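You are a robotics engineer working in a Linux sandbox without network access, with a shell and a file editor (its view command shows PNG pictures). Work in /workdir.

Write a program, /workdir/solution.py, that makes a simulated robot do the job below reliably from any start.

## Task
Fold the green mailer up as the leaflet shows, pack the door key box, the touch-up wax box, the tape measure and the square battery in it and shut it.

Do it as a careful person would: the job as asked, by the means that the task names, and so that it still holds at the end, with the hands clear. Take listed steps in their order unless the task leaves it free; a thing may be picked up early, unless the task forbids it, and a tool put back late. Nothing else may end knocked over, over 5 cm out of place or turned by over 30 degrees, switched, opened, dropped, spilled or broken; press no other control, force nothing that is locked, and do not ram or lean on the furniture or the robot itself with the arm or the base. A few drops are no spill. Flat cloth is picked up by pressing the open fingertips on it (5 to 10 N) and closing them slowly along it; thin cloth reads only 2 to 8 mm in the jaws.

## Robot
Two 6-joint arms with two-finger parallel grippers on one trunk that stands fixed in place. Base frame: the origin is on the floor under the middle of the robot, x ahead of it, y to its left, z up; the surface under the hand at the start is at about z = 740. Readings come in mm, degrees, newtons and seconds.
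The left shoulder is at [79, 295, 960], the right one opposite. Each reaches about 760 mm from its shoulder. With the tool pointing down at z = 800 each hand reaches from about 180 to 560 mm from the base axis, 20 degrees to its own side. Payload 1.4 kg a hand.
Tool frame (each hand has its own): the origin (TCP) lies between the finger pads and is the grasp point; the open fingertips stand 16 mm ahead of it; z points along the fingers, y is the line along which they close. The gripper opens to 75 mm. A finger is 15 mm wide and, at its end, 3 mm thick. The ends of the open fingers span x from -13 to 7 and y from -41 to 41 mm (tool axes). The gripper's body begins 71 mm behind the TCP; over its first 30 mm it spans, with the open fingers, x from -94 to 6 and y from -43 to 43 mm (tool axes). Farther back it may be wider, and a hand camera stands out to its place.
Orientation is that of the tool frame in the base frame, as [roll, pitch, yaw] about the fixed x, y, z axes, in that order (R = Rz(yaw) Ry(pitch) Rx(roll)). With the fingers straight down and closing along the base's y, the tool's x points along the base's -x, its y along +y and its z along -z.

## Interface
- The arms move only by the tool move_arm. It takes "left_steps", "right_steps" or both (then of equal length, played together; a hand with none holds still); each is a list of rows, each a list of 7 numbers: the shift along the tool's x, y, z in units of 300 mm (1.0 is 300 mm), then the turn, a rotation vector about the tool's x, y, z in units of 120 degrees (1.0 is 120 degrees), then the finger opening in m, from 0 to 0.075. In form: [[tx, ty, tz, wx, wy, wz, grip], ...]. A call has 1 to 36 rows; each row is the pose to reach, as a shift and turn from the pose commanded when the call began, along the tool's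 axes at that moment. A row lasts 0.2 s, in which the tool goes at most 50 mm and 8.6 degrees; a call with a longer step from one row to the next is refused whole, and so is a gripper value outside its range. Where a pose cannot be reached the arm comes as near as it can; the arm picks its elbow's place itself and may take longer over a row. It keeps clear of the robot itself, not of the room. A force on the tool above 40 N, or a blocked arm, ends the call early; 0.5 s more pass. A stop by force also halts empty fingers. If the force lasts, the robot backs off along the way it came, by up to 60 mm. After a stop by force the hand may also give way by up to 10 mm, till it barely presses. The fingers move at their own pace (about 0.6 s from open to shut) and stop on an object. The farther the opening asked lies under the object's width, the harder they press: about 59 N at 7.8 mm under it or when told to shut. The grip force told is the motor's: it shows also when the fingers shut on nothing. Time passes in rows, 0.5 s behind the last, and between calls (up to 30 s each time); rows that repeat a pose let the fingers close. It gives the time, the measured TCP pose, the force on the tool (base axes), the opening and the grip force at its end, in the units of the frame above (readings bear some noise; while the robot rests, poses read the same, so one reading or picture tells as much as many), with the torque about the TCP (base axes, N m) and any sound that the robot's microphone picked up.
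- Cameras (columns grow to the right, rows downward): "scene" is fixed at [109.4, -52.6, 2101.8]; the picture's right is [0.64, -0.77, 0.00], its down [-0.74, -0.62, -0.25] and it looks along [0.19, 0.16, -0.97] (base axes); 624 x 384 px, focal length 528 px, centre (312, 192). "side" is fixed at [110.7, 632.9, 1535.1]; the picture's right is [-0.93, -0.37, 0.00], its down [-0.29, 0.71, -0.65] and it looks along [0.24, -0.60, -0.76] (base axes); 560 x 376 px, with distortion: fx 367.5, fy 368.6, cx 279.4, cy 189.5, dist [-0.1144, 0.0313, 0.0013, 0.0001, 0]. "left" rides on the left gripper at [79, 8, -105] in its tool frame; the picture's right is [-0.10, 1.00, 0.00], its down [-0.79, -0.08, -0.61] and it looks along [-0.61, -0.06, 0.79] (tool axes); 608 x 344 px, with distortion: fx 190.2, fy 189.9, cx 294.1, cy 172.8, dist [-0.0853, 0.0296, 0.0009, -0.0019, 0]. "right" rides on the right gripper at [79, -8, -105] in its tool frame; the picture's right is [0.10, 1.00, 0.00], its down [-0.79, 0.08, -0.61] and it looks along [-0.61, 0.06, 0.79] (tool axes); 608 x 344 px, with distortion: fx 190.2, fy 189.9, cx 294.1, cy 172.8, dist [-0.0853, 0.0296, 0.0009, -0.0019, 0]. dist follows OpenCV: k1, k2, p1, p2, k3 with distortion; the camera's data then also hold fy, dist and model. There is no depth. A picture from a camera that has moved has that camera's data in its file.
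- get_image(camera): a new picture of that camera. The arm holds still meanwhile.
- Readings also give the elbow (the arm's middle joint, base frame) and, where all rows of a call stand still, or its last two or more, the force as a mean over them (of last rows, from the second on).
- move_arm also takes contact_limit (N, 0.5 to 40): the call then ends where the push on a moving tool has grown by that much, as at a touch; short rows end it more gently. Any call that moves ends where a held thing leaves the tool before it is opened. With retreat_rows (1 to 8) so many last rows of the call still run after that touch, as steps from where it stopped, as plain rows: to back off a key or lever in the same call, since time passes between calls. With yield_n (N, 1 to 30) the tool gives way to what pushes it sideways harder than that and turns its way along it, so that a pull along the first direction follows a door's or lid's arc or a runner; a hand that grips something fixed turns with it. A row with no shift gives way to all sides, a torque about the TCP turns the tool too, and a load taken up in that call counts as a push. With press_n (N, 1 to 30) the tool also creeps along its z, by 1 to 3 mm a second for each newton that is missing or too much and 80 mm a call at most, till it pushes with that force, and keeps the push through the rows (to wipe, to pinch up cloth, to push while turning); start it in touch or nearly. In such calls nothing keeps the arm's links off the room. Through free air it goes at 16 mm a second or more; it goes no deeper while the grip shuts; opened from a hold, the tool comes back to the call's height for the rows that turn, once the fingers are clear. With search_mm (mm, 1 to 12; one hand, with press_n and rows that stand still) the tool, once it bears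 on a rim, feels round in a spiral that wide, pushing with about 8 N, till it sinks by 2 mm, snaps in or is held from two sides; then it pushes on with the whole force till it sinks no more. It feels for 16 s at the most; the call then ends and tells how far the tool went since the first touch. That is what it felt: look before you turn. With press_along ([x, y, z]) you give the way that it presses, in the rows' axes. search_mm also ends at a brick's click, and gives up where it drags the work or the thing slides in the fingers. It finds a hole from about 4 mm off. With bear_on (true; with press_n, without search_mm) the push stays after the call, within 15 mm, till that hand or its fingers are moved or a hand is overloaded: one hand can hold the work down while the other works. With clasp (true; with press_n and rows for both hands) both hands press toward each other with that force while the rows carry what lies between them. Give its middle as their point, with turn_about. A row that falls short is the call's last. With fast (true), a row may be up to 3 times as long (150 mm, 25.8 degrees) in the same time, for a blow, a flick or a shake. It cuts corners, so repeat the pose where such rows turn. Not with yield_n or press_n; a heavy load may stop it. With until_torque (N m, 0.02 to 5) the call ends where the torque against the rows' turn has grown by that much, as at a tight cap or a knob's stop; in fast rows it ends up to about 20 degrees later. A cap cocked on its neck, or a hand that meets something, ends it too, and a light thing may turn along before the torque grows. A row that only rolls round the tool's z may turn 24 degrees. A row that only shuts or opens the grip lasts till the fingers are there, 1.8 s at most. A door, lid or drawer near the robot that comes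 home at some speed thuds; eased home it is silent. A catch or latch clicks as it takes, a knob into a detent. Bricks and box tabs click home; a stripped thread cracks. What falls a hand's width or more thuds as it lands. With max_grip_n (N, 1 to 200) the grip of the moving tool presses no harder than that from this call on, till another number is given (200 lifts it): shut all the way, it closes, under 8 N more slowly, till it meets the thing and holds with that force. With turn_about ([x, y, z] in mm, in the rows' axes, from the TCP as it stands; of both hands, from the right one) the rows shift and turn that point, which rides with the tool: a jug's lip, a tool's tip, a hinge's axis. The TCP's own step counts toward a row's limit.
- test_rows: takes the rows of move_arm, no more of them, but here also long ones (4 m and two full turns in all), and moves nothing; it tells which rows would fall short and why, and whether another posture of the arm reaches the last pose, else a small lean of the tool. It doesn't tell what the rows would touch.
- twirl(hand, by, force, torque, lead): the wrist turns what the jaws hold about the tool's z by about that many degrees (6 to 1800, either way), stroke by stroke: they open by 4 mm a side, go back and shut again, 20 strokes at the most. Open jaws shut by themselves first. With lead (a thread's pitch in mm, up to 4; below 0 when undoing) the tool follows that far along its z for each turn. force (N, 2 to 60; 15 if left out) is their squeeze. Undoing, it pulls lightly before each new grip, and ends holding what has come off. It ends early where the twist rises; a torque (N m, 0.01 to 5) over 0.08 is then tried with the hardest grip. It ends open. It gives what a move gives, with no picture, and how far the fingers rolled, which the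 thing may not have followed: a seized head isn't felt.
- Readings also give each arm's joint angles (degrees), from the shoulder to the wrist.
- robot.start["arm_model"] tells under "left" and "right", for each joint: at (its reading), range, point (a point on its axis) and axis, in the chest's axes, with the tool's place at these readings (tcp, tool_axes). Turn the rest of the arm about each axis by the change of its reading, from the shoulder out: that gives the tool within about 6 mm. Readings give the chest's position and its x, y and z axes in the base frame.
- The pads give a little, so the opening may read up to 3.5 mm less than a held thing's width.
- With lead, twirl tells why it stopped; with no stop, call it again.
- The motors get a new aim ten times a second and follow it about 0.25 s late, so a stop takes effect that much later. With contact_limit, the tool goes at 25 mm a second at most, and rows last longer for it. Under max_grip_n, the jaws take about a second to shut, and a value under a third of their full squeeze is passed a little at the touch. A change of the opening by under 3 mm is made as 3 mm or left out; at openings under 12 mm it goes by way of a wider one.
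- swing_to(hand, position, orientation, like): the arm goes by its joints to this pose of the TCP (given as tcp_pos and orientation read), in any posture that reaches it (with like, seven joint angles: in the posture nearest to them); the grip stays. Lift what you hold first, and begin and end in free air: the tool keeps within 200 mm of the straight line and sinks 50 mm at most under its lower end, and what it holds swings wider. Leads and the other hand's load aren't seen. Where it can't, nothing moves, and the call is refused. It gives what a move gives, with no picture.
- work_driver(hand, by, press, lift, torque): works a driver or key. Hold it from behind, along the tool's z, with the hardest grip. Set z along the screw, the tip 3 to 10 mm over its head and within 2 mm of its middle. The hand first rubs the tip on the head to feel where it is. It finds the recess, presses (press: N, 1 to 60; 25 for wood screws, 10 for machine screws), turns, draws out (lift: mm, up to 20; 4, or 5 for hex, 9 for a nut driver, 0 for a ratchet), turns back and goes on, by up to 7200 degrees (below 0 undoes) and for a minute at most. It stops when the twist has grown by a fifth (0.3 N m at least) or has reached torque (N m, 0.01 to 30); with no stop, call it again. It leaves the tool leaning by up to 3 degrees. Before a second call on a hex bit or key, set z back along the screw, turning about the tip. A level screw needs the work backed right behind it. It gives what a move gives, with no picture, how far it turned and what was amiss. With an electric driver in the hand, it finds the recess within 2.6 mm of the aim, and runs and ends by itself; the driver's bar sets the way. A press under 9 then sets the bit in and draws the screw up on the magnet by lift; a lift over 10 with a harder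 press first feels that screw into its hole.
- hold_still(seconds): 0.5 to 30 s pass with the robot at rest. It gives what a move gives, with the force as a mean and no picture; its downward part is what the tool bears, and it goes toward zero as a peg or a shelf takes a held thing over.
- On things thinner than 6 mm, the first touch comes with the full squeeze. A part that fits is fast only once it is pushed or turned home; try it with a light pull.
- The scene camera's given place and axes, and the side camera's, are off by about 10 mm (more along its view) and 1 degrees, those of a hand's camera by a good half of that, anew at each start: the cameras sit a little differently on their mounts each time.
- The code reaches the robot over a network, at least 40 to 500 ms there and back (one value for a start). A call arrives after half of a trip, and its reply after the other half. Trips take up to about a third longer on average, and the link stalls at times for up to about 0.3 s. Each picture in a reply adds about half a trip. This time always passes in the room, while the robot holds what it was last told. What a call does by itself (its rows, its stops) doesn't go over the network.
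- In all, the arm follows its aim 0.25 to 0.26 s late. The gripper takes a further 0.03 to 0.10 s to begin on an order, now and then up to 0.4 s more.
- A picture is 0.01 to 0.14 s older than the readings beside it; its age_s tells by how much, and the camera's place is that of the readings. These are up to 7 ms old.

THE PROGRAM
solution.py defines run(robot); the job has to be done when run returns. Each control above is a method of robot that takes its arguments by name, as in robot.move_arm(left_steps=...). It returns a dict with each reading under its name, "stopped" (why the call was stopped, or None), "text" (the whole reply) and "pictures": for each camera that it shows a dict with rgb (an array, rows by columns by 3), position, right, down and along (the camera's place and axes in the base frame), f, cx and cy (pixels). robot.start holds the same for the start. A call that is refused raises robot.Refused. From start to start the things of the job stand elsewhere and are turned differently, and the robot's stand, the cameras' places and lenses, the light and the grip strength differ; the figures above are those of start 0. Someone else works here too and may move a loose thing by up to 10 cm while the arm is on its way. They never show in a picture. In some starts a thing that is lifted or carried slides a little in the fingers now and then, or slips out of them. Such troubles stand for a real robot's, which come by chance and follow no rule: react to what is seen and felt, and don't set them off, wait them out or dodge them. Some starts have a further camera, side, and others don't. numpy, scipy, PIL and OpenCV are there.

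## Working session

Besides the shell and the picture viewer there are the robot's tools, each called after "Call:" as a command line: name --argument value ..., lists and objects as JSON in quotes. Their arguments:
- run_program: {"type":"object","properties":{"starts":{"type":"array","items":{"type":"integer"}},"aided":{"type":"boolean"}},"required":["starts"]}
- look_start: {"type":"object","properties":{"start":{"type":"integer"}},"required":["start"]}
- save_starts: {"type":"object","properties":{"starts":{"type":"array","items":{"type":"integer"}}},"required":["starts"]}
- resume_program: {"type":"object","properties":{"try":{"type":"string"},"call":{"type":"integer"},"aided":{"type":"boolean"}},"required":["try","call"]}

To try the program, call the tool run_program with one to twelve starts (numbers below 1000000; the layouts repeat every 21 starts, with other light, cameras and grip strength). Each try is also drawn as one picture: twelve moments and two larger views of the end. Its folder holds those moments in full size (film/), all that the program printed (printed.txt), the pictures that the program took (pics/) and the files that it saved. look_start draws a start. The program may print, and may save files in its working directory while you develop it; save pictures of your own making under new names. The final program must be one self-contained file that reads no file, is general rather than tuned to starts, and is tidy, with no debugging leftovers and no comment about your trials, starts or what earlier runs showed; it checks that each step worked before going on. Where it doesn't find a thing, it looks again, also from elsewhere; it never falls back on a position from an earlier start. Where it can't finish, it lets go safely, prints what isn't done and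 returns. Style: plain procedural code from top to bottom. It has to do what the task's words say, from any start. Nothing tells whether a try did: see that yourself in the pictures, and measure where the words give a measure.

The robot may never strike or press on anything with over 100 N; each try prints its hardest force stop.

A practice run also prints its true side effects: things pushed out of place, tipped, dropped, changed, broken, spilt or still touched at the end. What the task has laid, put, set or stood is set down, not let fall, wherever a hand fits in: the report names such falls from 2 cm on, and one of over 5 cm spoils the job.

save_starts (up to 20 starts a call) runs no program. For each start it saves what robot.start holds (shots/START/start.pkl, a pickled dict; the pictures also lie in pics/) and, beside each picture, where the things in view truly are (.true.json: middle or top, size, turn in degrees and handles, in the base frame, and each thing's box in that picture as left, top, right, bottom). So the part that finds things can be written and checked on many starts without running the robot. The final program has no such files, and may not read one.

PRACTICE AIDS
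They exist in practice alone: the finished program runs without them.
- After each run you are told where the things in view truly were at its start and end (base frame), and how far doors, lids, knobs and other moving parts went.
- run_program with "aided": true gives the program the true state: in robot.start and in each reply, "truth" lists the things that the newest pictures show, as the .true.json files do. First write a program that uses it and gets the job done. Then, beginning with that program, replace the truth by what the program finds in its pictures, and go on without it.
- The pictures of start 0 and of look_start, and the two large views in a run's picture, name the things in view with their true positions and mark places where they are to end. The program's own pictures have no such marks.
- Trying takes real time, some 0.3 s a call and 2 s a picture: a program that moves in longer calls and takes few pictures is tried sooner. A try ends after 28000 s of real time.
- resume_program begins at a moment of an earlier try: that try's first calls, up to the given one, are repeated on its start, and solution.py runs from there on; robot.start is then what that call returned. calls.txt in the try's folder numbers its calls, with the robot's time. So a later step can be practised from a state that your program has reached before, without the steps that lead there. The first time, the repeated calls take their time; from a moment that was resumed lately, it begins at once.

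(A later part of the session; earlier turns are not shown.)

```bash
cd /workdir; cat src/a_core* src/b_model*
```

```text
"""Fold the green mailer up, pack the four things in it and shut it.

Lengths are in mm, angles in degrees, poses are 4 x 4 matrices. The box frame has its origin under the middle of the
mailer's base, u toward the right side wall and v toward the lid. A step that goes wrong raises RuntimeError.
"""
import re

import cv2
import numpy as np
from scipy.spatial.transform import Rotation

HANDS = ('left', 'right')
X, Y, Z = np.eye(3)
TABLE = 740.0
S = {}  # all that the program knows at the moment


def expect(condition, trouble):
    if not condition:
        raise RuntimeError(trouble)


# ---------------------------------------------------------------- geometry

def sin(degrees):
    return np.sin(np.radians(degrees))


def cos(degrees):
    return np.cos(np.radians(degrees))


def wrapped(degrees):
    return (degrees + 180) % 360 - 180


def unit(vector):
    return np.asarray(vector, float) / (np.linalg.norm(vector) + 1e-12)


def rot(axis, degrees=1.0):
    return cv2.Rodrigues(np.radians(degrees * np.asarray(axis, float)))[0]


def turn_of(T):
    return Rotation.from_matrix(T[:3, :3]).as_rotvec(degrees=True)


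def aim(z, x):
    """The orientation with this z axis whose x axis comes nearest to x."""
    z = unit(z)
    x = unit(x - z * np.dot(x, z))
    return np.column_stack([x, np.cross(z, x), z])


def frame(R, p):
    T = np.eye(4)
    T[:3, :3], T[:3, 3] = R, p
    return T


def inv(T):
    return frame(T[:3, :3].T, -T[:3, :3].T @ T[:3, 3])


def apply(T, points):
    return np.asarray(points, float) @ T[:3, :3].T + T[:3, 3]


def shifted(T, by):
    return frame(T[:3, :3], T[:3, 3] + by)


def nudged(T, by):
    return frame(rot(by[3:]) @ T[:3, :3], T[:3, 3] + by[:3])


def blend(A, B, share):
    return frame(A[:3, :3] @ rot(turn_of(inv(A) @ B), share), A[:3, 3] + share * (B[:3, 3] - A[:3, 3]))


def on_table(place):
    """The frame of a place on the table, given as x, y and yaw."""
    return frame(rot(Z, place[2]), [place[0], place[1], TABLE])


def between(table, value):
    return [np.interp(value, table[:, 0], column) for column in table.T]


def solve(residuals, x, centre, sigma, scale, rounds):
    """Robust Gauss-Newton fit with a Gaussian prior. Gives the estimate and its covariance."""
    prior = 1 / np.asarray(sigma, float) ** 2
    for _ in range(rounds):
        r = residuals(x)
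        J = np.array([(residuals(x + 0.01 * e) - r) / 0.01 for e in np.eye(len(x))]).T
        weight = 1 / (scale ** 2 + r ** 2)
        cover = np.linalg.inv(J.T @ (J * weight[:, None]) + np.diag(prior))
        x = x - cover @ (J.T @ (weight * r) + prior * (x - centre))
    return x, cover


# ---------------------------------------------------------------- the arms

LOWEST = np.array([-148, -88, 2, -88, 2, -118])
HIGHEST = np.array([173, 118, 175, 88, 178, 118])
STIFFNESS = np.array([80, 80, 80, 10, 10, 10])  # N m per radian
TIP = np.array([2, 0, 13.5])  # between the fingertips, in the tool frame

# The readings' errors: six joint offsets, the shoulder's place, two sags under gravity, the tool's place and turn.
ERROR_SIGMA = np.array([1.0, 2, 2.5, 3, 2, 1.5, 4, 4, 4, 1.0, 1.5, 0.7, 0.5, 0.7, 0.3, 0.3, 0.3])


def other(hand):
    return HANDS[1 - HANDS.index(hand)]


def side_of(hand):
    return 1 if hand == 'left' else -1


def links(hand, q):
    """The frames of the upper arm, the forearm, the wrist and the tool at these joint angles."""
    s = side_of(hand)
    upper = frame(rot(Z, -s * q[0]), [60, 300 * s, 960]) @ frame(rot(Y, q[1]), 20 * X)
    fore = upper @ frame(rot(Y, q[2] - 90), 264 * Z)
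    wrist = fore @ frame(rot(Y, q[3]), [245, 0, 60])
    flange = wrist @ frame(rot(Z, s * (q[4] - 90)) @ rot(X, -s * q[5]), 74 * X)
    return upper, fore, wrist, flange @ frame(rot(Y, 90), [166.3, 0, -44])


def pose_for(hand, q):
    return links(hand, q)[-1]


def joints_for(hand, T):
    s = side_of(hand)
    wrist = apply(T, [-44, 0, -166.3]) - [60, 300 * s, 960]
    bearing = np.arctan2(wrist[1], wrist[0])
    L = rot(Z, -np.degrees(bearing)) @ T[:3, :3]
    pitch = np.arctan2(-L[2, 2], L[0, 2])
    out, up = np.hypot(*wrist[:2]) - 20 - 74 * np.cos(pitch), wrist[2] + 74 * np.sin(pitch)
    bend = np.arccos(np.clip((out ** 2 + up ** 2 - 264 ** 2 - 252.2 ** 2) / (2 * 264 * 252.2), -1, 1))
    upper = np.arctan2(out, up) - np.arctan2(252.2 * np.sin(bend), 264 + 252.2 * np.cos(bend))
    swing, roll = np.arcsin(np.clip(L[1, 2], -1, 1)), np.arctan2(L[1, 0], L[1, 1])
    return np.degrees([-s * bearing, upper, bend, pitch - upper - bend, s * swing, -s * roll]) + [0, 0, 13.76, 76.24, 90, 0]


def leeway(hand, T):
    """Degrees left at this pose till a joint's end or the stretched elbow."""
    q = joints_for(hand, T)
    return min(np.min(q - LOWEST), np.min(HIGHEST - q), q[2] - 30)


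def gravity_share(q):
    upper, fore = sin(q[1]), sin(q[1] + q[2] - 13.76)
    return np.array([0, upper + 0.57 * fore - 1.3, fore - 0.85, 0, 0, 0])


def joint_error(q, error):
    return error[:6] + gravity_share(q) * np.r_[0, error[9:11], 0, 0, 0]


def true_pose(hand, q, error):
    return shifted(pose_for(hand, q + joint_error(q, error)), error[6:9]) @ nudged(np.eye(4), error[11:])


def joints_to_read(hand, T):
    """What the joints read when the hand truly stands at this pose."""
    error = S['error'][hand]
    q = joints_for(hand, shifted(T @ inv(nudged(np.eye(4), error[11:])), -error[6:9]))
    return q - joint_error(q - error[:6], error)


def reading(hand):
    R = Rotation.from_euler('xyz', S['reply'][hand + '_orientation'], degrees=True).as_matrix()
    return frame(R, S['reply'][hand + '_tcp_pos'])


def where(hand):
    return true_pose(hand, joints_for(hand, reading(hand)), S['error'][hand])


def width(hand):
    return S['reply'][hand + '_gripper_width']


def pressing(hand, T, force):
    """The pose to ask for so that the fingertips, held up at the pose T, push with this force."""
    q = joints_for(hand, T)
    levers = np.array([apply(pose_for(hand, q + e), TIP) - apply(pose_for(hand, q - e), TIP) for e in np.eye(6)]) / 2
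    return pose_for(hand, q + np.degrees(np.degrees(levers @ force) / 1000 / STIFFNESS))


# ---------------------------------------------------------------- moving

def in_rows(last, paths, grips, step, turn):
    """Cut the hands' paths into short rows of pose and opening. A grip is one opening, or one for each pose."""
    rows = {hand: [] for hand in paths}
    for k in range(max(map(len, paths.values()))):
        goal = {hand: path[min(k, len(path) - 1)] for hand, path in paths.items()}
        moves = [inv(last[hand]) @ goal[hand] for hand in paths]
        count = int(max(max(np.linalg.norm(M[:3, 3]) / step, np.linalg.norm(turn_of(M)) / turn) for M in moves) + 1)
        for hand in paths:
            grip = np.ravel(grips.get(hand, S['grip'][hand]))
            opening = float(grip[min(k, len(grip) - 1)])
            rows[hand] += [(blend(last[hand], goal[hand], (i + 1) / count), opening) for i in range(count)]
        last = goal
    return rows


def play(paths, grips, **options):
    """Send these commanded poses to the robot. If card slips from a pinch and ends the call, go on with the rest."""
    rows = in_rows(S['command'], paths, grips, 48.0, 8.4)
    steps, idle = {}, dict(S['command'])
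    for hand in paths:
        moves = [(inv(S['command'][hand]) @ T, opening) for T, opening in rows[hand][:36]]
        steps[hand + '_steps'] = [np.r_[M[:3, 3] / 300, turn_of(M) / 120, opening / 1000].tolist() for M, opening in moves]
        S['command'][hand], S['grip'][hand] = rows[hand][len(moves) - 1]
    reply = S['reply'] = S['robot'].move_arm(**steps, **options)
    S['clicks'] += reply['text'].count('click')
    count, done = len(rows[hand]), 36
    if 'short by' in reply['text']:
        S['astray'] |= set(paths)
    if reply['stopped']:
        S['command'], S['astray'] = {hand: reading(hand) for hand in HANDS}, set(HANDS)
        slip = re.search(r'row (\d+).*left the tool', reply['stopped'])
        if S['carrying'] or not slip:
            S['goal'] = {hand: where(hand) for hand in HANDS}
            raise RuntimeError(reply['stopped'])
        done = min(int(slip.group(1)), count - 1)
        rows = {hand: rows.get(hand, [(idle[hand], S['grip'][hand])] * count) for hand in HANDS}
    if done < count:
        play({h: [T for T, _ in rows[h][done:]] for h in rows}, {h: [opening for _, opening in rows[h][done:]] for h in rows})


def drive(paths, grips=None, step=25.0, turn=5.0, rest=0, **options):
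    """Take the true hands through lists of poses, making up for the joints' errors and friction."""
    commands, openings = {}, {}
    for hand, rows in in_rows(S['goal'], paths, grips or {}, step, turn).items():
        joints = joints_for(hand, reading(hand))
        lead = joints_for(hand, S['command'][hand]) - joints
        commands[hand], openings[hand] = [], []
        for T, opening in rows + rows[-1:] * rest:
            q = joints_to_read(hand, T)
            friction = np.array([0.3, np.clip(1.15 + 0.9 * gravity_share(q)[1], 0.8, 1.4), 0.65, 0.68, 0.7, 0.76])
            moving = np.abs(q - joints) > 0.08
            lead = np.where(moving, friction * np.sign(q - joints), np.clip(lead, -friction, friction))
            joints = np.where(moving, q, joints)
            commands[hand].append(pose_for(hand, np.clip(joints + lead, LOWEST + 1, HIGHEST - 1)))
            openings[hand].append(opening)
        S['goal'][hand] = paths[hand][-1]
    play(commands, openings, **options)


def move(hand, *poses, grip=None, **options):
    drive({hand: list(poses) or [S['goal'][hand]]}, None if grip is None else {hand: grip}, **options)


def by_joints(hand, *poses):
    """A path from the hand's present goal through these poses, straight in the joints."""
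    stops = [joints_for(hand, T) for T in (S['goal'][hand], *poses)]
    return [pose_for(hand, q) for a, b in zip(stops, stops[1:]) for q in np.linspace(a, b, 2 + int(np.abs(b - a).max() / 4.5))[1:]]


def travel(hand, *poses, grip=None):
    move(hand, *by_joints(hand, *poses), grip=grip, step=42, turn=7.5)


def find_command(hand):
    """Learn where the commanded pose is: free joints come to rest evenly on both sides of it."""
    q, rests = joints_for(hand, S['command'][hand]), []
    for sway in (3, -3):
        play({hand: [pose_for(hand, q + sway)] * 2 + [pose_for(hand, q)] * 2}, {})
        rests.append(joints_for(hand, reading(hand)))
    S['command'][hand] = pose_for(hand, np.mean(rests, 0))
    S['goal'][hand] = where(hand)
    S['astray'].discard(hand)


def upright(hand, point, lean):
    """The pose with the tips at this point of the room, the hand leaning toward its own side and its camera toward the robot."""
    R = aim([0, -side_of(hand) * sin(lean), -cos(lean)], -X)
    return frame(R, point - R @ TIP)


def lookout(hand):
    return upright(hand, [390, 225 * side_of(hand), 965], 30)


def stand_back(*hands):
    """Take the hands to their lookouts, where they are out of the way and their cameras see the mailer."""
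    away = [hand for hand in hands if not np.allclose(S['goal'][hand], lookout(hand), atol=0.5)]
    if away:
        drive({hand: by_joints(hand, lookout(hand)) for hand in away}, dict.fromkeys(away, 75), 42, 7.5, rest=1)
    for hand in sorted(S['astray'] & set(hands)):
        find_command(hand)


# ---------------------------------------------------------------- the shapes of the mailer and of the robot

CARD = 2.9
MIDDLE = np.array([0, 55, 0])  # of the flat blank


def mirrored(points):
    return [(-u, v) for u, v in points[::-1]]


def panels():
    """Each panel of the flat blank: its parent, a point and the axis of its crease, and its corners."""
    front = [(0.1, -100.5), (5.5, -102), (9.5, -106), (11, -111.5), (85, -111.5), (85, -54)]
    tuck = [(71.5, 216.5), (71.5, 250), (70, 257), (66, 263), (60, 267), (53, 268)]
    ear = [(85, 57), (130, 57), (133, 60.5), (133, 95), (109, 108), (85, 110.5)]
    wing = [(77, 113), (85, 115), (94, 119.5), (106, 130), (117, 144), (125, 159), (125, 192), (77, 209)]
    table = {}
    for name, parent, v, half in (('base', None, 0, [(88.3, -54), (88.3, 54)]), ('front', 'base', -54, front),
                                  ('back', 'base', 54, [(85, 54), (85, 111.7)]),
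                                  ('lid', 'back', 111.7, [(77, 111.7), (77, 216.5)]), ('tuck', 'lid', 216.5, tuck)):
        table[name] = parent, v * Y, np.sign(v) * X, half + mirrored(half)
    for name, parent, u, corners in (
            ('front ear', 'front', 85, [(u, -v) for u, v in ear[::-1]]), ('back ear', 'back', 85, ear), ('wing', 'lid', 77, wing),
            ('outer', 'base', 88.3, [(88.3, -54.3), (146.3, -54.3), (146.3, 54.3), (88.3, 54.3)]),
            ('top', 'outer', 146.3, [(146.3, -51), (153.2, -51), (153.2, 51), (146.3, 51)]),
            ('inner', 'top', 153.2, [(153.2, -50.5), (207.5, -47.5), (207.5, 47.5), (153.2, 50.5)])):
        for s, side in ((1, 'right '), (-1, 'left ')):
            table[side + name] = parent if parent in table else side + parent, s * u * X, -s * Y, corners if s > 0 else mirrored(corners)
    return table


PANELS = panels()
FOLDS = list(PANELS)[1:]


def panel_frames(folds):
    """Where each panel's flat coordinates come to lie in the box frame at these fold angles."""
    frames = {'base': np.eye(4)}
    for name in FOLDS:
        parent, crease, axis, _ = PANELS[name]
        R, pivot = rot(axis, folds.get(name, 0.0)), crease + CARD / 2 * Z
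        frames[name] = frames[parent] @ frame(R, pivot - R @ pivot)
    return frames


def rims(spacing=4.5):
    """Points all round each panel: the panel's number, the point and the outward normal."""
    samples = []
    for number, (*_, corners) in enumerate(PANELS.values()):
        corners = np.pad(np.array(corners, float), ((0, 0), (0, 1)))
        for a, b in zip(corners, np.roll(corners, -1, 0)):
            count = max(1, round(np.linalg.norm(b - a) / spacing))
            samples += [(number, a + (i + 0.5) / count * (b - a), unit(np.cross(b - a, Z))) for i in range(count)]
    return map(np.array, zip(*samples))


RIM_PANEL, RIM_POINT, RIM_NORMAL = rims()


def folded(box, folds, points, numbers=RIM_PANEL):
    """Where these points of the numbered panels are in the room."""
    frames = (box @ np.array(list(panel_frames(folds).values())))[numbers]
    return np.einsum('nij,nj->ni', frames[:, :3, :3], points) + frames[:, :3, 3]


# The outline of a finger as its camera sees it, from the inner face of the jaw.
FINGER = np.array([(-47.1, 1.9, -35.2), (-16.1, -0.2, -0.7), (-3.3, -0.4, 12.8), (5.1, -0.4, 13.4), (8.4, 1.4, 14.5),
                   (7.9, 6.9, -13.9), (8.3, 21.7, -50.3), (11.3, 21.2, -61.0)])

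# Balls that fill the upper arm, the forearm, the wrist and the hand: link, centre and radius.
BALLS = np.array([(0, 0, 0, z, 48) for z in range(0, 281, 40)] + [(1, x, 0, 60, 36) for x in range(0, 246, 35)]
                 + [(2, 37, 0, 29, 20), (2, 75, 0, 0, 30), (2, 75, 0, 40, 30), (2, 77, 0, 83, 34), (3, -44, 0, -160, 30), (3, -44, 0, -120, 28)]
                 + [(3, x, y, -84, 18) for x in (-9, -45, -80) for y in (-28, 0, 28)]
                 + [(3, 10, 0, -120, 11), (3, 32, 0, -120, 11), (3, 54, 0, -118, 11), (3, 82, 0, -116, 19)], float)
FINGER_BALLS = np.array([(1, 2, 7, 7), (-6, 3, -12, 12), (-12, 7, -35, 18), (-8, 10, -55, 15), (-40, 6, -55, 15), (-72, 6, -62, 15)], float)


def bulk(hand, T, opening):
    """Centres and radii of the balls that fill an arm with its hand at this pose."""
    frames = links(hand, joints_for(hand, T))
    jaw = FINGER_BALLS[:, :3] + opening / 2 * Y
    centres = [apply(frames[int(ball[0])], ball[1:4]) for ball in BALLS]
    return np.vstack([centres, apply(T, jaw), apply(T, jaw * [1, -1, 1])]), np.r_[BALLS[:, 4], FINGER_BALLS[:, 3], FINGER_BALLS[:, 3]]
```

```bash
cd /workdir; cat src/d_fold*
```

```text
# ---------------------------------------------------------------- poses

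WORK = np.array([395.0, 0.0, -90.0])  # where the mailer is finished, with its lid away from the robot


def pose(point, z, x, jaw=(0, 0, 0), box=None):
    """The hand's pose with its tips at this point of the box frame; jaw leads from their middle to the tip that is meant."""
    R = aim(z, x)
    tip = TIP + np.sign(R[:, 1] @ jaw) * np.linalg.norm(jaw) * Y
    return (on_table(S['place']) if box is None else box) @ frame(R, point - R @ tip)


def in_box(*vector):
    return rot(Z, S['place'][2]) @ vector


# ---------------------------------------------------------------- laying the blank crosswise

def drag_blank(goal, limit):
    """Slide the flat blank toward the goal under one fingertip of each hand, by 50 degrees at most and not beyond x = limit."""
    start, turn = on_table(S['place']), wrapped(goal[2] - S['place'][2])
    boxes = []
    for share in np.linspace(0, 50 / max(abs(turn), 50), 7):
        R = rot(Z, S['place'][2] + share * turn)
        box = frame(R, (1 - share) * apply(start, MIDDLE) + share * apply(on_table(goal), MIDDLE) - R @ MIDDLE)
        boxes.append(shifted(box, X * min(0, limit - apply(box, RIM_POINT)[:, 0].max())) if share else box)
    spots = np.array([(u, v, CARD) for u in range(-190, 191, 10) for v in range(-90, 251, 10)
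                      if abs(u) < 60 or (abs(v) < 35 and not 70 < abs(u) < 100) or (abs(u) < 115 and 70 < abs(v) < 90)])
    tracks = np.stack([apply(box, spots) for box in boxes], 1)
    paths, pulls = {}, {}
    for hand in HANDS:
        liked = [np.clip(limit - 220, 350, 400), tracks[:, :, 1].mean() + 110 * side_of(hand)]
        track = tracks[np.argmin((((tracks[:, :, :2] - liked) * [1, 1.3]) ** 2).sum(2).max(1))]
        ways = [way / max(1.5, np.linalg.norm(way)) for way in np.diff(track, axis=0, prepend=track[:1])]
        paths[hand] = [upright(hand, point, 15) for point in track]
        pulls[hand] = [pressing(hand, shifted(T, 7 * way), 4 * way - 8 * Z) for T, way in zip(paths[hand], ways)]
    drive({hand: by_joints(hand, shifted(paths[hand][0], 90 * Z)) for hand in HANDS}, dict.fromkeys(HANDS, 0), 42, 7.5)
    drive({hand: [shifted(paths[hand][0], 22 * Z)] for hand in HANDS})
    expect_in_place()
    drive({hand: [paths[hand][0], pulls[hand][0]] for hand in HANDS}, step=6)
    drive(pulls, step=8, rest=1)
    drive({hand: [pressing(hand, paths[hand][-1], -6 * Z), shifted(paths[hand][-1], 15 * Z)] for hand in HANDS}, step=7)
    drive({hand: [shifted(paths[hand][-1], 90 * Z)] for hand in HANDS})
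    S['place'] = np.r_[boxes[-1][:2, 3], S['place'][2] + np.clip(turn, -50, 50)]


# ---------------------------------------------------------------- the front and back walls

def across(v, z, lean, jaw=0.0, beyond=20, box=None):
    """A pose over the blank lying crosswise, a little beyond its middle, with the fingers pointing toward the lid by lean."""
    near = -np.sign(cos(S['place'][2]))
    return pose([-near * beyond, v, z], [0, sin(lean), -cos(lean)], near * X, jaw * Y, box)


def on_front(angle, radius=34, raised=0):
    """The hand gripping the front wall at this angle, with the base raised about the back crease."""
    box = on_table(S['place']) @ inv(panel_frames({'back': raised})['back'])
    return across(-54 - radius * cos(angle), CARD / 2 + radius * sin(angle), 90 - angle, box=box)


def behind(end, radius, angle, lean):
    """The shut fingers against the outside of the front wall (end -1) or of the back wall (end 1)."""
    return across(end * (54 + radius * cos(angle) + 4 * sin(angle)), CARD / 2 + radius * sin(angle) - 4 * cos(angle), -end * lean)


def lift_front_edge(hand):
    """Pinch the front wall between its edge and the base and roll the hand, so that the edge stays raised."""
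    travel(hand, across(-42, 70, 2.5, 37.5, 28), grip=75)
    move(hand, across(-42, 25, 2.5, 37.5, 28))
    expect_in_place()
    move(hand, across(-42, -38, 2.5, 37.5, 28), step=6, rest=1)
    move(hand, grip=0, max_grip_n=12, rest=3)
    jaw = width(hand) / 2
    expect(jaw > 22, "the fingers missed the front wall's edge")
    move(hand, across(-42, -38, -22, jaw, 28), turn=3, rest=15)
    move(hand, across(-42, -10, -22, jaw, 28), step=8)
    move(hand, grip=75, rest=1)
    move(hand, across(-42, 30, -22, 37.5, 28), step=10, max_grip_n=200)


def crease_long_walls(hand):
    """Take the front wall by its raised edge, bend the back crease by lifting the base, then bend the front crease."""
    back = other(hand)
    travel(back, across(130, 100, -30), grip=0)
    drive({hand: [across(-90, 70, 10), across(-150, 40, 60, -17), across(-130, 15, 60, -17)],
           back: [across(100, 50, -30), across(85, 20, -30)]}, {hand: 34})
    drive({hand: [across(-124, 5, 60, -17), across(-122, -4, 60, -17)],
           back: [across(85, 1, -30), pressing(back, across(85, 0, -30), -14 * Z)]}, step=5)
    move(hand, across(-88, -4, 60, -17), step=5, rest=1)
    move(hand, on_front(30), grip=0, rest=3)
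    expect(width(hand) > 1.2, 'the fingers did not get under the front wall')
    move(hand, *[on_front(30 - a / 4, raised=a) for a in range(10, 71, 10)], rest=2)
    move(back, across(85, 1, -30), across(85, 15, -30), step=8)
    drive({hand: [on_front(30 - a / 4, raised=a) for a in (60, 45, 30, 15, 0)],
           back: [across(100, 50, -30), across(130, 100, -30), across(140, 140, -30)]})
    move(hand, *[on_front(a) for a in (45, 60, 75, 90, 105, 115, 100, 85, 70, 60)])
    move(hand, grip=30, rest=1)
    move(hand, on_front(60, 90))
    S['folds'].update(front=60, back=35)


def overfold_long_walls(hand):
    """Press both long walls far over and hold them there, so that they spring back to upright."""
    back = other(hand)
    drive({hand: by_joints(hand, across(-140, 80, 45)), back: by_joints(back, across(60, 170, -25))}, dict.fromkeys(HANDS, 0), 42, 7.5)
    expect_in_place()
    drive({hand: [behind(-1, 45, 25, 55)], back: [across(40, 110, -25), across(24, 18, -25)]})
    move(back, across(24, 1, -25), pressing(back, across(24, 0, -25), -14 * Z), step=5)
    front = [pressing(hand, behind(-1, 42, angle, lean), in_box(0, inward, -down))
             for angle, lean, inward, down in ((60, 55, 1, 0), (90, 55, 4, 1), (115, 50, 4.5, 4), (138, 50, 3, 7.5))]
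    move(hand, *front, step=6, rest=3)
    move(back, across(24, 1, -25), across(24, 20, -25), step=8)
    move(back, across(80, 120, -25), across(220, 190, -40), across(300, 130, -55), across(290, 40, -60), across(210, 35, -60))
    move(back, *[behind(1, *p) for p in ((150, 28, 60), (150, 45, 60), (145, 62, 60), (100, 70, 60), (65, 75, 60), (45, 82, 55))], step=12)
    rear = [pressing(back, behind(1, 42, angle, lean), in_box(0, -inward, -down))
            for angle, lean, inward, down in ((90, 50, 3, 1), (115, 40, 4.5, 4), (140, 25, 3, 8))]
    move(back, *rear, step=6, rest=3)
    S['reply'] = S['robot'].hold_still(seconds=25)
    move(back, *rear[::-1], behind(1, 45, 70, 55), across(130, 60, -55), step=10)
    move(hand, *front[::-1], across(-140, 70, 45), step=10)
    drive({hand: [across(-160, 150, 40)], back: [across(210, 120, -45)]})
    S['folds'].update(front=84, back=83)


# ---------------------------------------------------------------- holding the mailer by its front wall

def over_front(hand, u, z, lean, wall, out=0):
    """The hand astride the front wall, which stands at the angle wall, with its camera and its lean toward its own side."""
    s = -side_of(hand)
    box = on_table(S['place']) @ frame(rot(X, 90 - wall), -54 * Y)
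    return pose([s * u, -out, z], [-s * sin(lean), 0, -cos(lean)], s * X, box=box)


def holding(hand, wall):
    return over_front(hand, 44, 38, 36, wall)


def slide_to_work(hand):
    """Slide the mailer in the hand to the working place, turning it before moving it away from the robot."""
    start, held = S['place'], inv(on_table(S['place'])) @ S['goal'][hand]
    way = np.r_[WORK[:2] - start[:2], wrapped(WORK[2] - start[2])]
    places = [start + way * [share ** 2, share, share] for share in np.linspace(0, 1, 7)]
    move(hand, *[shifted(on_table(place) @ held, 2 * Z) for place in places], step=12, turn=3.5, rest=1)
    S['place'] = WORK.copy()


def turn_mailer(hand):
    wall = S['folds']['front']
    travel(other(hand), upright(other(hand), [350, -380 * side_of(hand), 900], 0))
    travel(hand, across(100, 250, -25), across(0, 245, -25), across(-45, 170, -12, beyond=-10), grip=60)
    move(hand, over_front(hand, 30, 80, 15, wall, 5))
    expect_in_place()
    move(hand, over_front(hand, 30, 34, 15, wall, 5), step=10)
    move(hand, over_front(hand, 30, 34, 15, wall), grip=0, rest=3)
    expect(width(hand) > 1.2, 'the fingers missed the front wall')
    slide_to_work(hand)
    move(hand, grip=50, rest=1)
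    move(hand, over_front(hand, 30, 100, 15, wall))


def take_front(hand, wall):
    """Grip the front wall, set it to this angle and press the mailer down with it."""
    now = S['folds']['front']
    wide = over_front(hand, 44, 38, 36, now, 4)
    travel(hand, shifted(wide, in_box(-side_of(hand) * 90, -25, 80)), grip=54)
    move(hand, shifted(wide, 45 * Z))
    expect_in_place()
    move(hand, wide, step=10)
    move(hand, holding(hand, now), grip=0, rest=3)
    expect(width(hand) > 1.2, 'the fingers missed the front wall')
    S['holder'] = hand
    slide_to_work(hand)
    move(hand, pressing(hand, holding(hand, wall), -10 * Z), step=6)
    S['folds']['front'] = wall


def release_front():
    hand, S['holder'] = S['holder'], None
    loose = holding(hand, S['folds']['front'])
    move(hand, loose, step=8)
    move(hand, grip=44, rest=1)
    move(hand, shifted(loose, 45 * Z), shifted(loose, in_box(-side_of(hand) * 90, -25, 80)))


# ---------------------------------------------------------------- ears and wings

# The flap's angle, the hand's lean outward and toward the robot, its twist and the fingertips' height.
EAR_COURSE = {'back': np.array([(-35, 42, 0, 0, 23), (10, 42, 0, 0, 23), (45, 42, 4, 0, 27), (90, 38, 20, 10, 30),
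                                (125, 32, 28, 10, 28), (160, 28, 32, 10, 27)]),
              'front': np.array([(-35, 30, 10, 20, 24), (0, 30, 10, 20, 24), (45, 30, 5, 20, 27), (90, 30, 0, 15, 27),
                                 (125, 25, -5, 15, 27), (148, 25, -10, 15, 27)])}
WING_COURSE = np.array([(0, 55, -10, 0, 108), (45, 50, 2, 0, 108), (90, 42, 20, 10, 108), (125, 38, 30, 10, 108), (175, 34, 38, 10, 108)])


def on_flap(hand, u, v, course, angle):
    s = -side_of(hand)
    _, out, near, twist, z = between(course, angle)
    return pose([s * u, v, z], [-s * sin(out) / cos(out), sin(near) / cos(near), -1], [-s * cos(twist), -sin(twist), 0])


def fold_ear(hand, wall):
    """Push the ear of the front or back wall round with the shut fingers, far enough to stay turned in."""
    s, end = -side_of(hand), 1 if wall == 'back' else -1
    angles = np.arange(-35, 161, 15)
    path = [on_flap(hand, 85 + 36 * cos(a) + 6 * sin(a), end * (58 - 36 * sin(a) + 6 * cos(a)), EAR_COURSE[wall], a) for a in angles]
    pushes = [pressing(hand, T, in_box(-s * sin(a), -end * cos(a), 0) * np.clip(a / 10, 0, 2.5)) for T, a in zip(path, angles)]
    travel(hand, shifted(path[0], in_box(s * 70, 0, 50)), grip=0)
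    move(hand, shifted(path[0], in_box(s * 40, 0, 10)), path[0])
    move(hand, *pushes, step=6, turn=3.5, rest=12)
    move(hand, *path[:-7:-1], shifted(path[-7], in_box(s * 70, 0, 20)), step=15)
    S['folds'][f'{hand} {wall} ear'] = 90


def fold_wing(hand):
    s = -side_of(hand)
    angles = np.arange(0, 166, 15)
    radii = np.interp(angles, [0, 45, 100, 150], [38, 31, 31, 36])
    path = [on_flap(hand, 77 + r * cos(a) + 3 * sin(a), 54 - 6 * cos(a) - r * sin(a), WING_COURSE, a) for a, r in zip(angles, radii)]
    pushes = [pressing(hand, T, 4.5 * in_box(-s * sin(a), -cos(a), 0)) for T, a in zip(path, angles)]
    travel(hand, shifted(path[0], in_box(s * 110, -30, 30)), grip=0)
    move(hand, shifted(path[0], in_box(s * 50, 30, 10)), shifted(path[0], in_box(0, 30, 0)))
    move(hand, *pushes, step=5, turn=3, rest=12)
    move(hand, *path[:3:-1], shifted(path[4], in_box(s * 80, -10, 20)), step=15)
    S['folds'][hand + ' wing'] = 92


# ---------------------------------------------------------------- the side walls

# The angle of the outer wall and of the roll over it, the hand's lean outward and toward the robot, and its opening.
ROLL = ((65, 45, 60, 10, 40), (80, 60, 58, 15, 66), (90, 80, 52, 20, 72), (92, 100, 42, 25, 64), (92, 120, 30, 25, 54),
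        (92, 140, 18, 25, 42), (92, 160, 8, 25, 28), (91, 170, 4, 25, 19), (90, 180, -2, 25, 12))


def from_side(hand, u, v, z, lean, near=0, jaw=0.0):
    """A pose at the mailer's end on the hand's own side; with jaw, the point is the inner fingertip."""
    s = -side_of(hand)
    R = rot(Y, s * lean) @ rot(X, near)
    return pose([s * u, v, z], R @ -Z, R @ -Y, R @ X * -s * jaw)


def right_back_wall(hand):
    """Push the back wall upright from behind."""
    way = [from_side(hand, 200, -5, 50, 58), from_side(hand, 190, 84, 35, 70, 14), from_side(hand, 75, 86, 35, 70, 12)]
    move(hand, *way, grip=0)
    move(hand, pressing(hand, from_side(hand, 75, 57, 35, 70, 10), in_box(0, -4, 0)), step=6, rest=5)
    move(hand, way[2], step=10)
    move(hand, *way[1::-1])


def get_under_flap(hand):
    """Lift the mailer a little and slide the shut fingers under its side flap."""
    holder = other(hand)
    low = holding(holder, 88)
    drive({holder: [low, shifted(low, 32 * Z)], hand: [from_side(hand, 240, -28, 60, 50), from_side(hand, 240, -28, 25, 50)]}, {hand: 0}, 15)
    move(hand, from_side(hand, 230, -28, 6, 50), from_side(hand, 196, -28, 6, 56), step=10)
    drive({holder: [shifted(low, 28 * Z), low, pressing(holder, low, -12 * Z)],
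           hand: [from_side(hand, 190, -25, 30, 60), from_side(hand, 175, -20, 40, 60), from_side(hand, 160, -15, 46, 60)]}, step=8)


def crease_wall_top(hand):
    """Raise the side flap and press it level over the ears."""
    s = -side_of(hand)
    course = ((143, 64, 64, 1, 0), (119, 78, 68, 2, 0), (92, 83, 72, 3, 0), (78, 81, 76, 5, 2), (69, 73, 80, 4, 5), (66, 64, 82, 2, 8), (66, 60, 82, 2, 10))
    move(hand, *[pressing(hand, from_side(hand, u, -5, z, lean, 10), in_box(-s * inward, 0, -down)) for u, z, lean, inward, down in course], step=5, rest=18)
    move(hand, *[from_side(hand, u, -5, z, lean, 10) for u, z, lean in ((68, 72, 80), (85, 85, 74), (120, 80, 66), (150, 60, 60))], step=10)


def roll_side_wall(hand):
    """Roll the inner wall down into the mailer with one fingertip while the other finger backs the outer wall."""
    move(hand, from_side(hand, 160, -10, 60, 60, 5), step=15)
    for outer, roll, lean, near, opening in ROLL:
        inner = panel_frames({'right outer': outer, 'right top': roll / 2, 'right inner': roll / 2})['right inner']
        u, _, z = apply(inner, [193, 0, -2 * cos(roll / 2)])
        move(hand, from_side(hand, u, -10, z, lean, near, opening / 2), grip=opening, step=6, turn=3)


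def seat_side_wall(hand):
    """Pinch the double wall and tip it inward till both its tabs have clicked."""
    for z in (36, 46, 52, 49):
        if S['clicks'] >= 2:
            break
        move(hand, from_side(hand, 85, -5, z, 6, 25), grip=18, step=5, rest=1)
        move(hand, grip=0, rest=3)
        for lean in (-10, -18):
            move(hand, pressing(hand, from_side(hand, 85, -5, z, lean, 25), -8 * Z), step=4, turn=3, rest=1)
        move(hand, from_side(hand, 85, -5, z, -8, 25), grip=20, step=5, turn=4)
    move(hand, grip=24, rest=1)
    move(hand, from_side(hand, 85, -5, 60, 0, 25), from_side(hand, 100, -15, 100, 10, 25), grip=30)
    S['folds'].update({hand + ' outer': 90, hand + ' top': 90, hand + ' inner': 90, 'back': 88})


def press_side_wall(hand):
    """Lay the shut fingers across the double wall and press it fully down."""
    low = from_side(hand, 66, -5, 59, 80, 10)
    move(hand, from_side(hand, 100, -10, 100, 50, 15), shifted(low, 22 * Z), grip=0, turn=7)
    move(hand, low, pressing(hand, low, -12 * Z), step=6, rest=3)
    move(hand, shifted(low, 22 * Z), from_side(hand, 170, -20, 110, 55, 10), step=15)


# ---------------------------------------------------------------- the lid

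# The angles of the lid and the tuck flap, the hand's lean toward the robot, its opening, its push toward and round the crease.
CLOSING = ((0, 60, 8, 60, 2, 0.5), (2, 76, 6, 58, 5, 1), (4, 92, 3, 52, 6, 0.5), (4, 100, 0, 39, 6, 0), (5, 112, 0, 33, 5, 0),
           (6, 120, 0, 28, 4, 0.5), (20, 120, 8, 28, 3, 2), (35, 120, 18, 28, 2.5, 2), (50, 120, 29, 28, 1.5, 2),
           (62, 120, 37, 28, 1, 2), (71, 120, 43, 28, 0.5, 2))


def lid_frame(panel, lid, tuck=0):
    return panel_frames({'back': 90, 'lid': lid, 'tuck': tuck})[panel]


def holding_tuck(hand, lid, tuck, out=0):
    along = np.array([side_of(hand) * cos(25), -sin(25), 0])
    return pose([-side_of(hand) * 44, 246, CARD / 2] - out * along, along, -Y, box=on_table(S['place']) @ lid_frame('tuck', lid, tuck))


def crease_tuck(hand):
    travel(hand, holding_tuck(hand, 0, 0, 60), grip=50)
    move(hand, holding_tuck(hand, 0, 0), step=12)
    move(hand, grip=0, rest=3)
    expect(width(hand) > 1.2, 'the fingers missed the tuck flap')
    path = [holding_tuck(hand, -a / 5, a) for a in range(10, 101, 5)]
    move(hand, *path, turn=4, rest=15)
    move(hand, *path[:7:-1], holding_tuck(hand, 0, 52), turn=5)
    move(hand, grip=24, rest=1)
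    move(hand, holding_tuck(hand, 0, 52, 70))
    S['folds']['tuck'] = 50


def astride_lid(hand, point, near, jaw):
    s = -side_of(hand)
    R = rot(X, near) @ rot(Y, s * 30)
    return pose(point + s * 5 * X, R @ -Z, R @ X * s, R @ Y * jaw)


def on_tuck(hand, lid, tuck, near, opening, inward=0, closing=0):
    """The front fingertip on the tuck flap, pushing toward the lid's crease and round it."""
    point = apply(lid_frame('tuck', lid, tuck), [0, np.interp(tuck, [55, 100], [257, 252]), -1])
    radial = unit([0, 54, 58] - point)
    return pressing(hand, astride_lid(hand, point, near, -opening / 2), in_box(*inward * radial + closing * np.cross(radial, X)))


def on_lid(hand, lid, near, opening, force=0):
    """The rear fingertip on the lid."""
    point = apply(lid_frame('lid', lid), [0, 185, -1])
    return pressing(hand, astride_lid(hand, point, near, opening / 2), force * in_box(0, -cos(lid), -sin(lid)))


def shut_lid(hand):
    """Pinch the tuck flap against the lid, lead it in behind the front wall and press the lid home."""
    ajar = S['folds']['lid'] * (S['folds']['lid'] > 15)
    start = on_tuck(hand, ajar, max(52, S['folds']['tuck']), 10 + 0.58 * ajar, 60)
    travel(hand, shifted(start, in_box(-side_of(hand) * 150, -30, 30)), grip=60)
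    move(hand, shifted(start, 25 * Z), max_grip_n=9)
    expect_in_place()
    move(hand, shifted(start, 8 * Z))
    for lid, tuck, near, opening, *push in CLOSING:
        move(hand, on_tuck(hand, max(lid, ajar), tuck, near + 0.58 * max(0, ajar - lid), opening, *push), grip=opening, step=6, turn=3)
    for lid, near, opening, force in ((72, 25, 42, 3), (74, 10, 56, 4), (80, 0, 66, 6), (90, 0, 66, 10)):
        move(hand, on_lid(hand, lid, near, opening, force), grip=opening, step=5, turn=3)
    move(hand, rest=15, max_grip_n=200)
    move(hand, on_lid(hand, 90, 0, 66), shifted(on_lid(hand, 90, 0, 66), 60 * Z), step=8)
    S['folds'].update(lid=91, tuck=89)
```

```bash
cd /workdir; cat src/e_pack* src/f_run*
```

```text
# ---------------------------------------------------------------- moving the things

# Each thing's place in the mailer (u, v), the turn of the jaws on it, how far before its middle it is gripped,
# and the hand's lean toward the robot and tilt toward the right.
PACKING = {'door key box': (-48, 4, 0, 0, 29, 12), 'touch-up wax box': (-4, 4, 0, 0, 29, 0),
           'tape measure': (46, 20, 0, 7, 34, -12), 'square battery': (44, -22, 90, -3, 22, -12)}


def corners_of(name, place):
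    return apply(on_table(place), np.array([(a, b, 1) for a in (-1, 0, 1) for b in (-1, 0, 1)]) * [*np.divide(SIZE[name], 2), THICK / 2])


def hold_on(turn, lean, before=0, tilt=0):
    """The hand's pose in a thing's frame, with its lowest fingertip just over the table."""
    R = rot(Z, turn) @ rot(X, tilt) @ rot(Y, -lean) @ np.diag([-1.0, 1, -1])
    lowest = min((R @ ([x, y, 16] - TIP))[2] for x in (-3, 7) for y in (-28, 28))
    return frame(R, rot(Z, turn) @ (-before * X) + (2.5 - lowest) * Z - R @ TIP)


def span_of(name, turn):
    """The thing's width between jaws that are turned by this much on it."""
    return min(side / max(abs(share), 0.1) + 15 * np.sqrt(1 - share ** 2) for side, share in zip(SIZE[name], (sin(turn), cos(turn))))


def room_at(hand, name, T, opening):
    """How freely the hand gets to this pose at a thing: the least of its joints' leeway and its gaps to all that is near."""
    room = min(leeway(hand, T), leeway(hand, shifted(T, 45 * Z)))
    if room < 0:
        return room
    centres, radii = (part[len(BALLS) - 21:] for part in bulk(hand, T, opening))
    x, _, z = centres.T
    robot = np.hypot(np.maximum(x - 171, 0), np.maximum(np.maximum(z - 864, 779 - z - 45), 0)) - radii
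    leaflet = max(555, apply(T, TIP)[0] + 45) + 0.5 * (z - TABLE) - x - radii
    near = np.vstack([corners_of(thing, place) for thing, place in S['things'].items() if thing != name]
                     + [folded(on_table(S['place']), S['folds'], RIM_POINT)])
    near = np.vstack([near[near[:, 2] > TABLE + 6], np.zeros(3)])
    return min(room, robot.min(), leaflet.min(), (np.linalg.norm(centres[:, None] - near, axis=2) - radii[:, None]).min())


def packing_grasp(name, place):
    """The room, the hand, the jaws' turn and the hold of the best grasp that can take the thing from here into the mailer."""
    _, _, first, before, lean, _ = PACKING[name]
    hand = HANDS[int(place[1] < 0)]
    grasps = [(turn, hold_on(turn, lean, before)) for turn in range(first, 360, 90 if len(set(SIZE[name])) == 1 else 180)]
    return max(((room_at(hand, name, on_table(place) @ hold, span_of(name, turn) + 24), hand, turn, hold) for turn, hold in grasps),
               key=lambda grasp: grasp[0])


def any_grasp(name, place):
    """The same for a grasp that only has to get the thing away from here; a square and level one is liked best."""
    grasps = []
    for hand in HANDS:
        for square in range(0, 360, 90):
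            for skew, lean, tilt in np.stack(np.meshgrid([0, -15, 15, -30, 30], [24, 12, 33, 0, -15, -30], [0, -12, 12]), -1).reshape(-1, 3):
                span, hold = span_of(name, square + skew), hold_on(square + skew, lean, 0, tilt)
                if span < 56:
                    room = room_at(hand, name, on_table(place) @ hold, span + 24)
                    liking = min(room, 14) - abs(skew) / 6 - abs(tilt) / 3 - abs(lean - 20) / 40 + 4 * (side_of(hand) * place[1] > 0)
                    grasps.append((liking - 50 * (room < 2), room, hand, square + skew, hold))
    return max(grasps, key=lambda grasp: grasp[0])[1:]


def pick_up(name, plan):
    """Look at the thing from just above it and grip it as the plan says. Gives the hand and its hold."""
    for _ in range(3):
        place = S['things'][name]
        room, hand, turn, hold = plan(name, place)
        expect(room > 1, f'the {name} is out of reach')
        stand_back(other(hand))
        move(hand, *by_joints(hand, shifted(on_table(place) @ hold, 60 * Z)), grip=75, step=42, turn=7.5, rest=1)
        clearness, found = spot_thing(posed(photo(hand)), name, place)
        expect(clearness > 0.6, f'the {name} is no longer where it was')
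        period = 90 if len(set(SIZE[name])) == 1 else 180
        found[2] = place[2] + (found[2] - place[2] + period / 2) % period - period / 2
        S['things'][name] = found
        if np.linalg.norm(found - place) < 15:
            break
    T, span = on_table(found) @ hold, span_of(name, turn)
    move(hand, shifted(T, 26 * Z), grip=min(75, span + 24), step=15)
    move(hand, T, step=6, rest=1)
    move(hand, grip=0, max_grip_n=25, rest=3)
    expect(min(SIZE[name]) - 6 < width(hand) < span + 9, f'the fingers missed the {name}')
    S['carrying'] = hand
    move(hand, shifted(T, 28 * Z), step=10)
    return hand, hold


def carry(hand, T):
    """Take the thing in the hand to this pose without letting it sink on the way."""
    path = by_joints(hand, T)
    heights = np.linspace(apply(S['goal'][hand], TIP)[2], apply(T, TIP)[2], len(path) + 1)[1:]
    move(hand, *[shifted(P, (height - apply(P, TIP)[2]) * Z) for P, height in zip(path, heights)], step=30, turn=6)


def put_down(hand, name, T, gap):
    """Set the thing down with the hand at this pose, open the jaws by the gap and lift the hand off."""
    move(hand, shifted(T, 20 * Z), step=12)
    move(hand, T, step=5, rest=1)
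    expect(width(hand) > min(SIZE[name]) - 6, f'the {name} slipped out of the fingers')
    S['carrying'] = None
    move(hand, grip=min(75, width(hand) + gap), rest=2)
    move(hand, shifted(T, 25 * Z), step=8, max_grip_n=200)
    move(hand, shifted(T, 80 * Z))


def is_aside(name):
    place = S['things'][name]
    return np.abs(corners_of(name, place)[:, 1]).min() > 303


def put_aside(name):
    """Put the thing down clear of the work, turned so that it can be taken from there into the mailer."""
    hand, hold = pick_up(name, any_grasp)

    def liking(place):
        others = [np.linalg.norm(place[:2] - p[:2]) - 85 for thing, p in S['things'].items() if thing != name]
        clear = np.abs(corners_of(name, place)[:, 1]).min() - 308
        room = min(room_at(hand, name, on_table(place) @ hold, width(hand) + 14), packing_grasp(name, place)[0], clear, *others)
        return min(room, 18) - abs(place[0] - S['things'][name][0]) / 100

    place = max((np.array([x, 348 * side_of(hand), yaw], float) for x in range(350, 511, 20) for yaw in range(0, 360, 30)), key=liking)
    carry(hand, shifted(on_table(place) @ hold, 28 * Z))
    put_down(hand, name, on_table(place) @ hold, 14)


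def is_near(goal, distance, turn):
    return np.linalg.norm(S['place'][:2] - goal[:2]) < distance and abs(wrapped(S['place'][2] - goal[2])) < turn


def place_in_box(name):
    return apply(inv(on_table(S['place'])), [*S['things'][name][:2], TABLE])[:2]


def is_packed(name):
    return np.all(np.abs(place_in_box(name)) < [70, 44])


def pack(name):
    """Lift the thing over the side wall and set it on the mailer's floor, or on what has come to lie in its place."""
    u, v, _, before, lean, tilt = PACKING[name]
    hand, _ = pick_up(name, packing_grasp)
    taken = any(np.all(np.abs(spot - [u, v]) < 22) for spot in S['packed'])
    floor = CARD + THICK * taken + 0.4 * abs(tilt) * width(hand) / 44

    def holding_at(u, v, z):
        return on_table(S['place']) @ frame(rot(Z, 90) @ rot(X, tilt), [u, v, z]) @ hold_on(0, lean, before)

    out, near = -side_of(hand), min(v, -6)
    carry(hand, holding_at(280 * out, near, 30))
    survey()
    expect(is_near(WORK, 60, 15), 'the mailer has been moved')
    move(hand, holding_at(170 * out, near, 30), holding_at(160 * out, near, 72), holding_at(u, near, 72), holding_at(u, v, floor + 55), step=20)
    put_down(hand, name, holding_at(u, v, floor), 8)
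    move(hand, holding_at(170 * out, near, 115))


# ---------------------------------------------------------------- the job

def let_go():
    """Set down what is carried, open the fingers and draw both hands back the way they point."""
    if S['carrying'] and width(S['carrying']) > 15:
        T = where(S['carrying'])
        try:
            move(S['carrying'], shifted(T, (TABLE + 8 - apply(T, TIP)[2]) * Z), step=5, contact_limit=10)
        except RuntimeError:
            pass
    S['holder'] = S['carrying'] = None
    for hand in HANDS:
        T = where(hand)
        if apply(T, TIP)[2] < TABLE + 200:
            move(hand, T, grip=min(75, width(hand) + 16 * (width(hand) > 1)), rest=3, max_grip_n=200)
            move(hand, shifted(T, 10 * Z - 30 * T[:3, 2]), shifted(T, 50 * Z - 80 * T[:3, 2]), step=10)


def attempt(what, step, done, changed=(), things=(), tries=3):
    """Do the step till the pictures show it done; changed names the folds and things those things that it may move."""
    for _ in range(tries):
        if done():
            break
        before = dict(S['folds'])
        try:
            step()
        except RuntimeError as trouble:
            print(f'Trouble with {what}: {trouble}.')
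            S['folds'] = before
            let_go()
        survey(*changed)
        if things:
            find_things(*things)
    expect(done(), f'{what} failed')


def hold(hand, wall=88):
    """Have this hand, or none, hold the mailer by its front wall."""
    if S['holder'] not in (None, hand):
        release_front()
        survey()
    if S['holder'] != hand:
        take_front(hand, wall)
        survey()


def leave_at_work():
    """Let the mailer stand free at the working place."""
    if not is_near(WORK, 30, 8):
        hold('right', 90)
    hold(None)


def front_hand():
    """The hand on the front wall's side of the blank when it lies crosswise."""
    return HANDS[int(cos(S['place'][2]) > 0)]


def measure_up():
    for _ in range(3):
        try:
            calibrate()
            break
        except RuntimeError as trouble:
            print(f'Trouble with measuring the mailer: {trouble}.')
    expect('scene' in S, 'measuring the mailer failed')
    survey()


def clear_table():
    find_things(*SIZE)
    for name in sorted(SIZE, key=lambda name: -abs(S['things'][name][1])):
        attempt(f'putting the {name} aside', lambda: put_aside(name), lambda: is_aside(name), things=[name], tries=4)


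def raise_long_walls():
    limit = max(568, apply(on_table(S['place']), RIM_POINT)[:, 0].max())
    goal = np.array([min(limit - 211, 385), 40 * side_of(front_hand()), 90 + 90 * side_of(front_hand())])

    def crease():
        if S['folds']['front'] < 15:
            lift_front_edge(front_hand())
        crease_long_walls(front_hand())

    attempt('laying the mailer crosswise', lambda: drag_blank(goal, limit), lambda: is_near(goal, 22, 8), tries=7)
    attempt('creasing the front and back walls', crease, lambda: S['folds']['front'] > 35 and S['folds']['back'] > 18, ['back', 'front'])
    attempt('raising the front and back walls', lambda: overfold_long_walls(front_hand()),
            lambda: min(S['folds']['front'], S['folds']['back']) > 63, ['back', 'front'], tries=2)
    attempt('turning the mailer', lambda: turn_mailer(other(front_hand())), lambda: is_near(WORK, 70, 20), ['back', 'front'])


def turn_ears_in(hand):
    def open_ears():
        return [wall for wall in ('back', 'front') if S['folds'][f'{hand} {wall} ear'] < 55]

    def fold():
        hold(other(hand), 83)
        for wall in open_ears():
            fold_ear(hand, wall)

    attempt(f'turning the {hand} ears in', fold, lambda: not open_ears(), ['back', f'{hand} back ear', f'{hand} front ear'])


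def close_side(hand):
    def standing():
        return S['folds'][hand + ' outer'] > 80 and S['folds'][hand + ' top'] + S['folds'][hand + ' inner'] > 160

    def roll():
        leaning = S['folds'][other(hand) + ' outer'] < 45
        S['clicks'] = 0
        travel(hand, from_side(hand, 200, -5, 110, 50), grip=0)
        if leaning:
            right_back_wall(hand)
        if S['folds'][hand + ' outer'] < 30:
            get_under_flap(hand)
        crease_wall_top(hand)
        if leaning:
            right_back_wall(hand)
        roll_side_wall(hand)

    def fold():
        hold(other(hand))
        if standing():
            travel(hand, from_side(hand, 100, -15, 100, 10, 25), grip=30)
            move(hand, from_side(hand, 85, -5, 60, 0, 25))
        else:
            roll()
        seat_side_wall(hand)
        if S['clicks'] >= 2:
            press_side_wall(hand)

    S['clicks'], parts = 0, [hand + ' outer', hand + ' top', hand + ' inner']
    attempt(f'closing the {hand} side wall', fold, lambda: standing() and S['clicks'] >= 2, ['back', *parts])
    S['folds'].update(dict.fromkeys(['front', 'back', hand + ' front ear', hand + ' back ear', *parts], 90))


def pack_things():
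    def fetch():
        leave_at_work()
        (pack if packing_grasp(name, S['things'][name])[0] > 4 else put_aside)(name)

    hold(None)
    find_things(*SIZE)
    for name in PACKING:
        attempt(f'packing the {name}', fetch, lambda: is_packed(name), things=[name], tries=5)
        S['packed'].append(place_in_box(name))
        del S['things'][name]


def close_lid():
    def tuck():
        hold('right', 90)
        crease_tuck('left')

    def wing():
        hold(other(hand), 90)
        fold_wing(hand)

    def shut():
        leave_at_work()
        shut_lid('right')

    attempt('folding the tuck flap', tuck, lambda: S['folds']['tuck'] > 38, ['lid', 'tuck'])
    for hand in HANDS:
        attempt(f'folding the {hand} wing', wing, lambda: S['folds'][hand + ' wing'] > 78, ['lid', hand + ' wing'])
    attempt('shutting the lid', shut, lambda: S['folds']['lid'] > 83, ['lid', 'tuck'])


def run(robot):
    S.clear()
    S.update(robot=robot, reply=robot.start, error=dict.fromkeys(HANDS, np.zeros(len(ERROR_SIGMA))), mount={}, astray=set(),
             folds=dict.fromkeys(FOLDS, 0.0), things={}, packed=[], holder=None, carrying=None, clicks=0)
    S['command'], S['goal'] = ({hand: reading(hand) for hand in HANDS} for _ in range(2))
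    S['grip'] = {hand: min(75.0, width(hand)) for hand in HANDS}
    try:
        measure_up()
        clear_table()
        raise_long_walls()
        for hand in HANDS:
            turn_ears_in(hand)
        for hand in HANDS[::-1]:
            close_side(hand)
        pack_things()
        close_lid()
        print('The mailer is folded, packed and shut.')
    except (RuntimeError, robot.Refused) as trouble:
        print(f'Not done: {trouble}. The mailer is not packed and shut.')
        try:
            let_go()
            stand_back(*HANDS)
        except (RuntimeError, robot.Refused) as trouble:
            print(f'The hands are not clear: {trouble}.')
```

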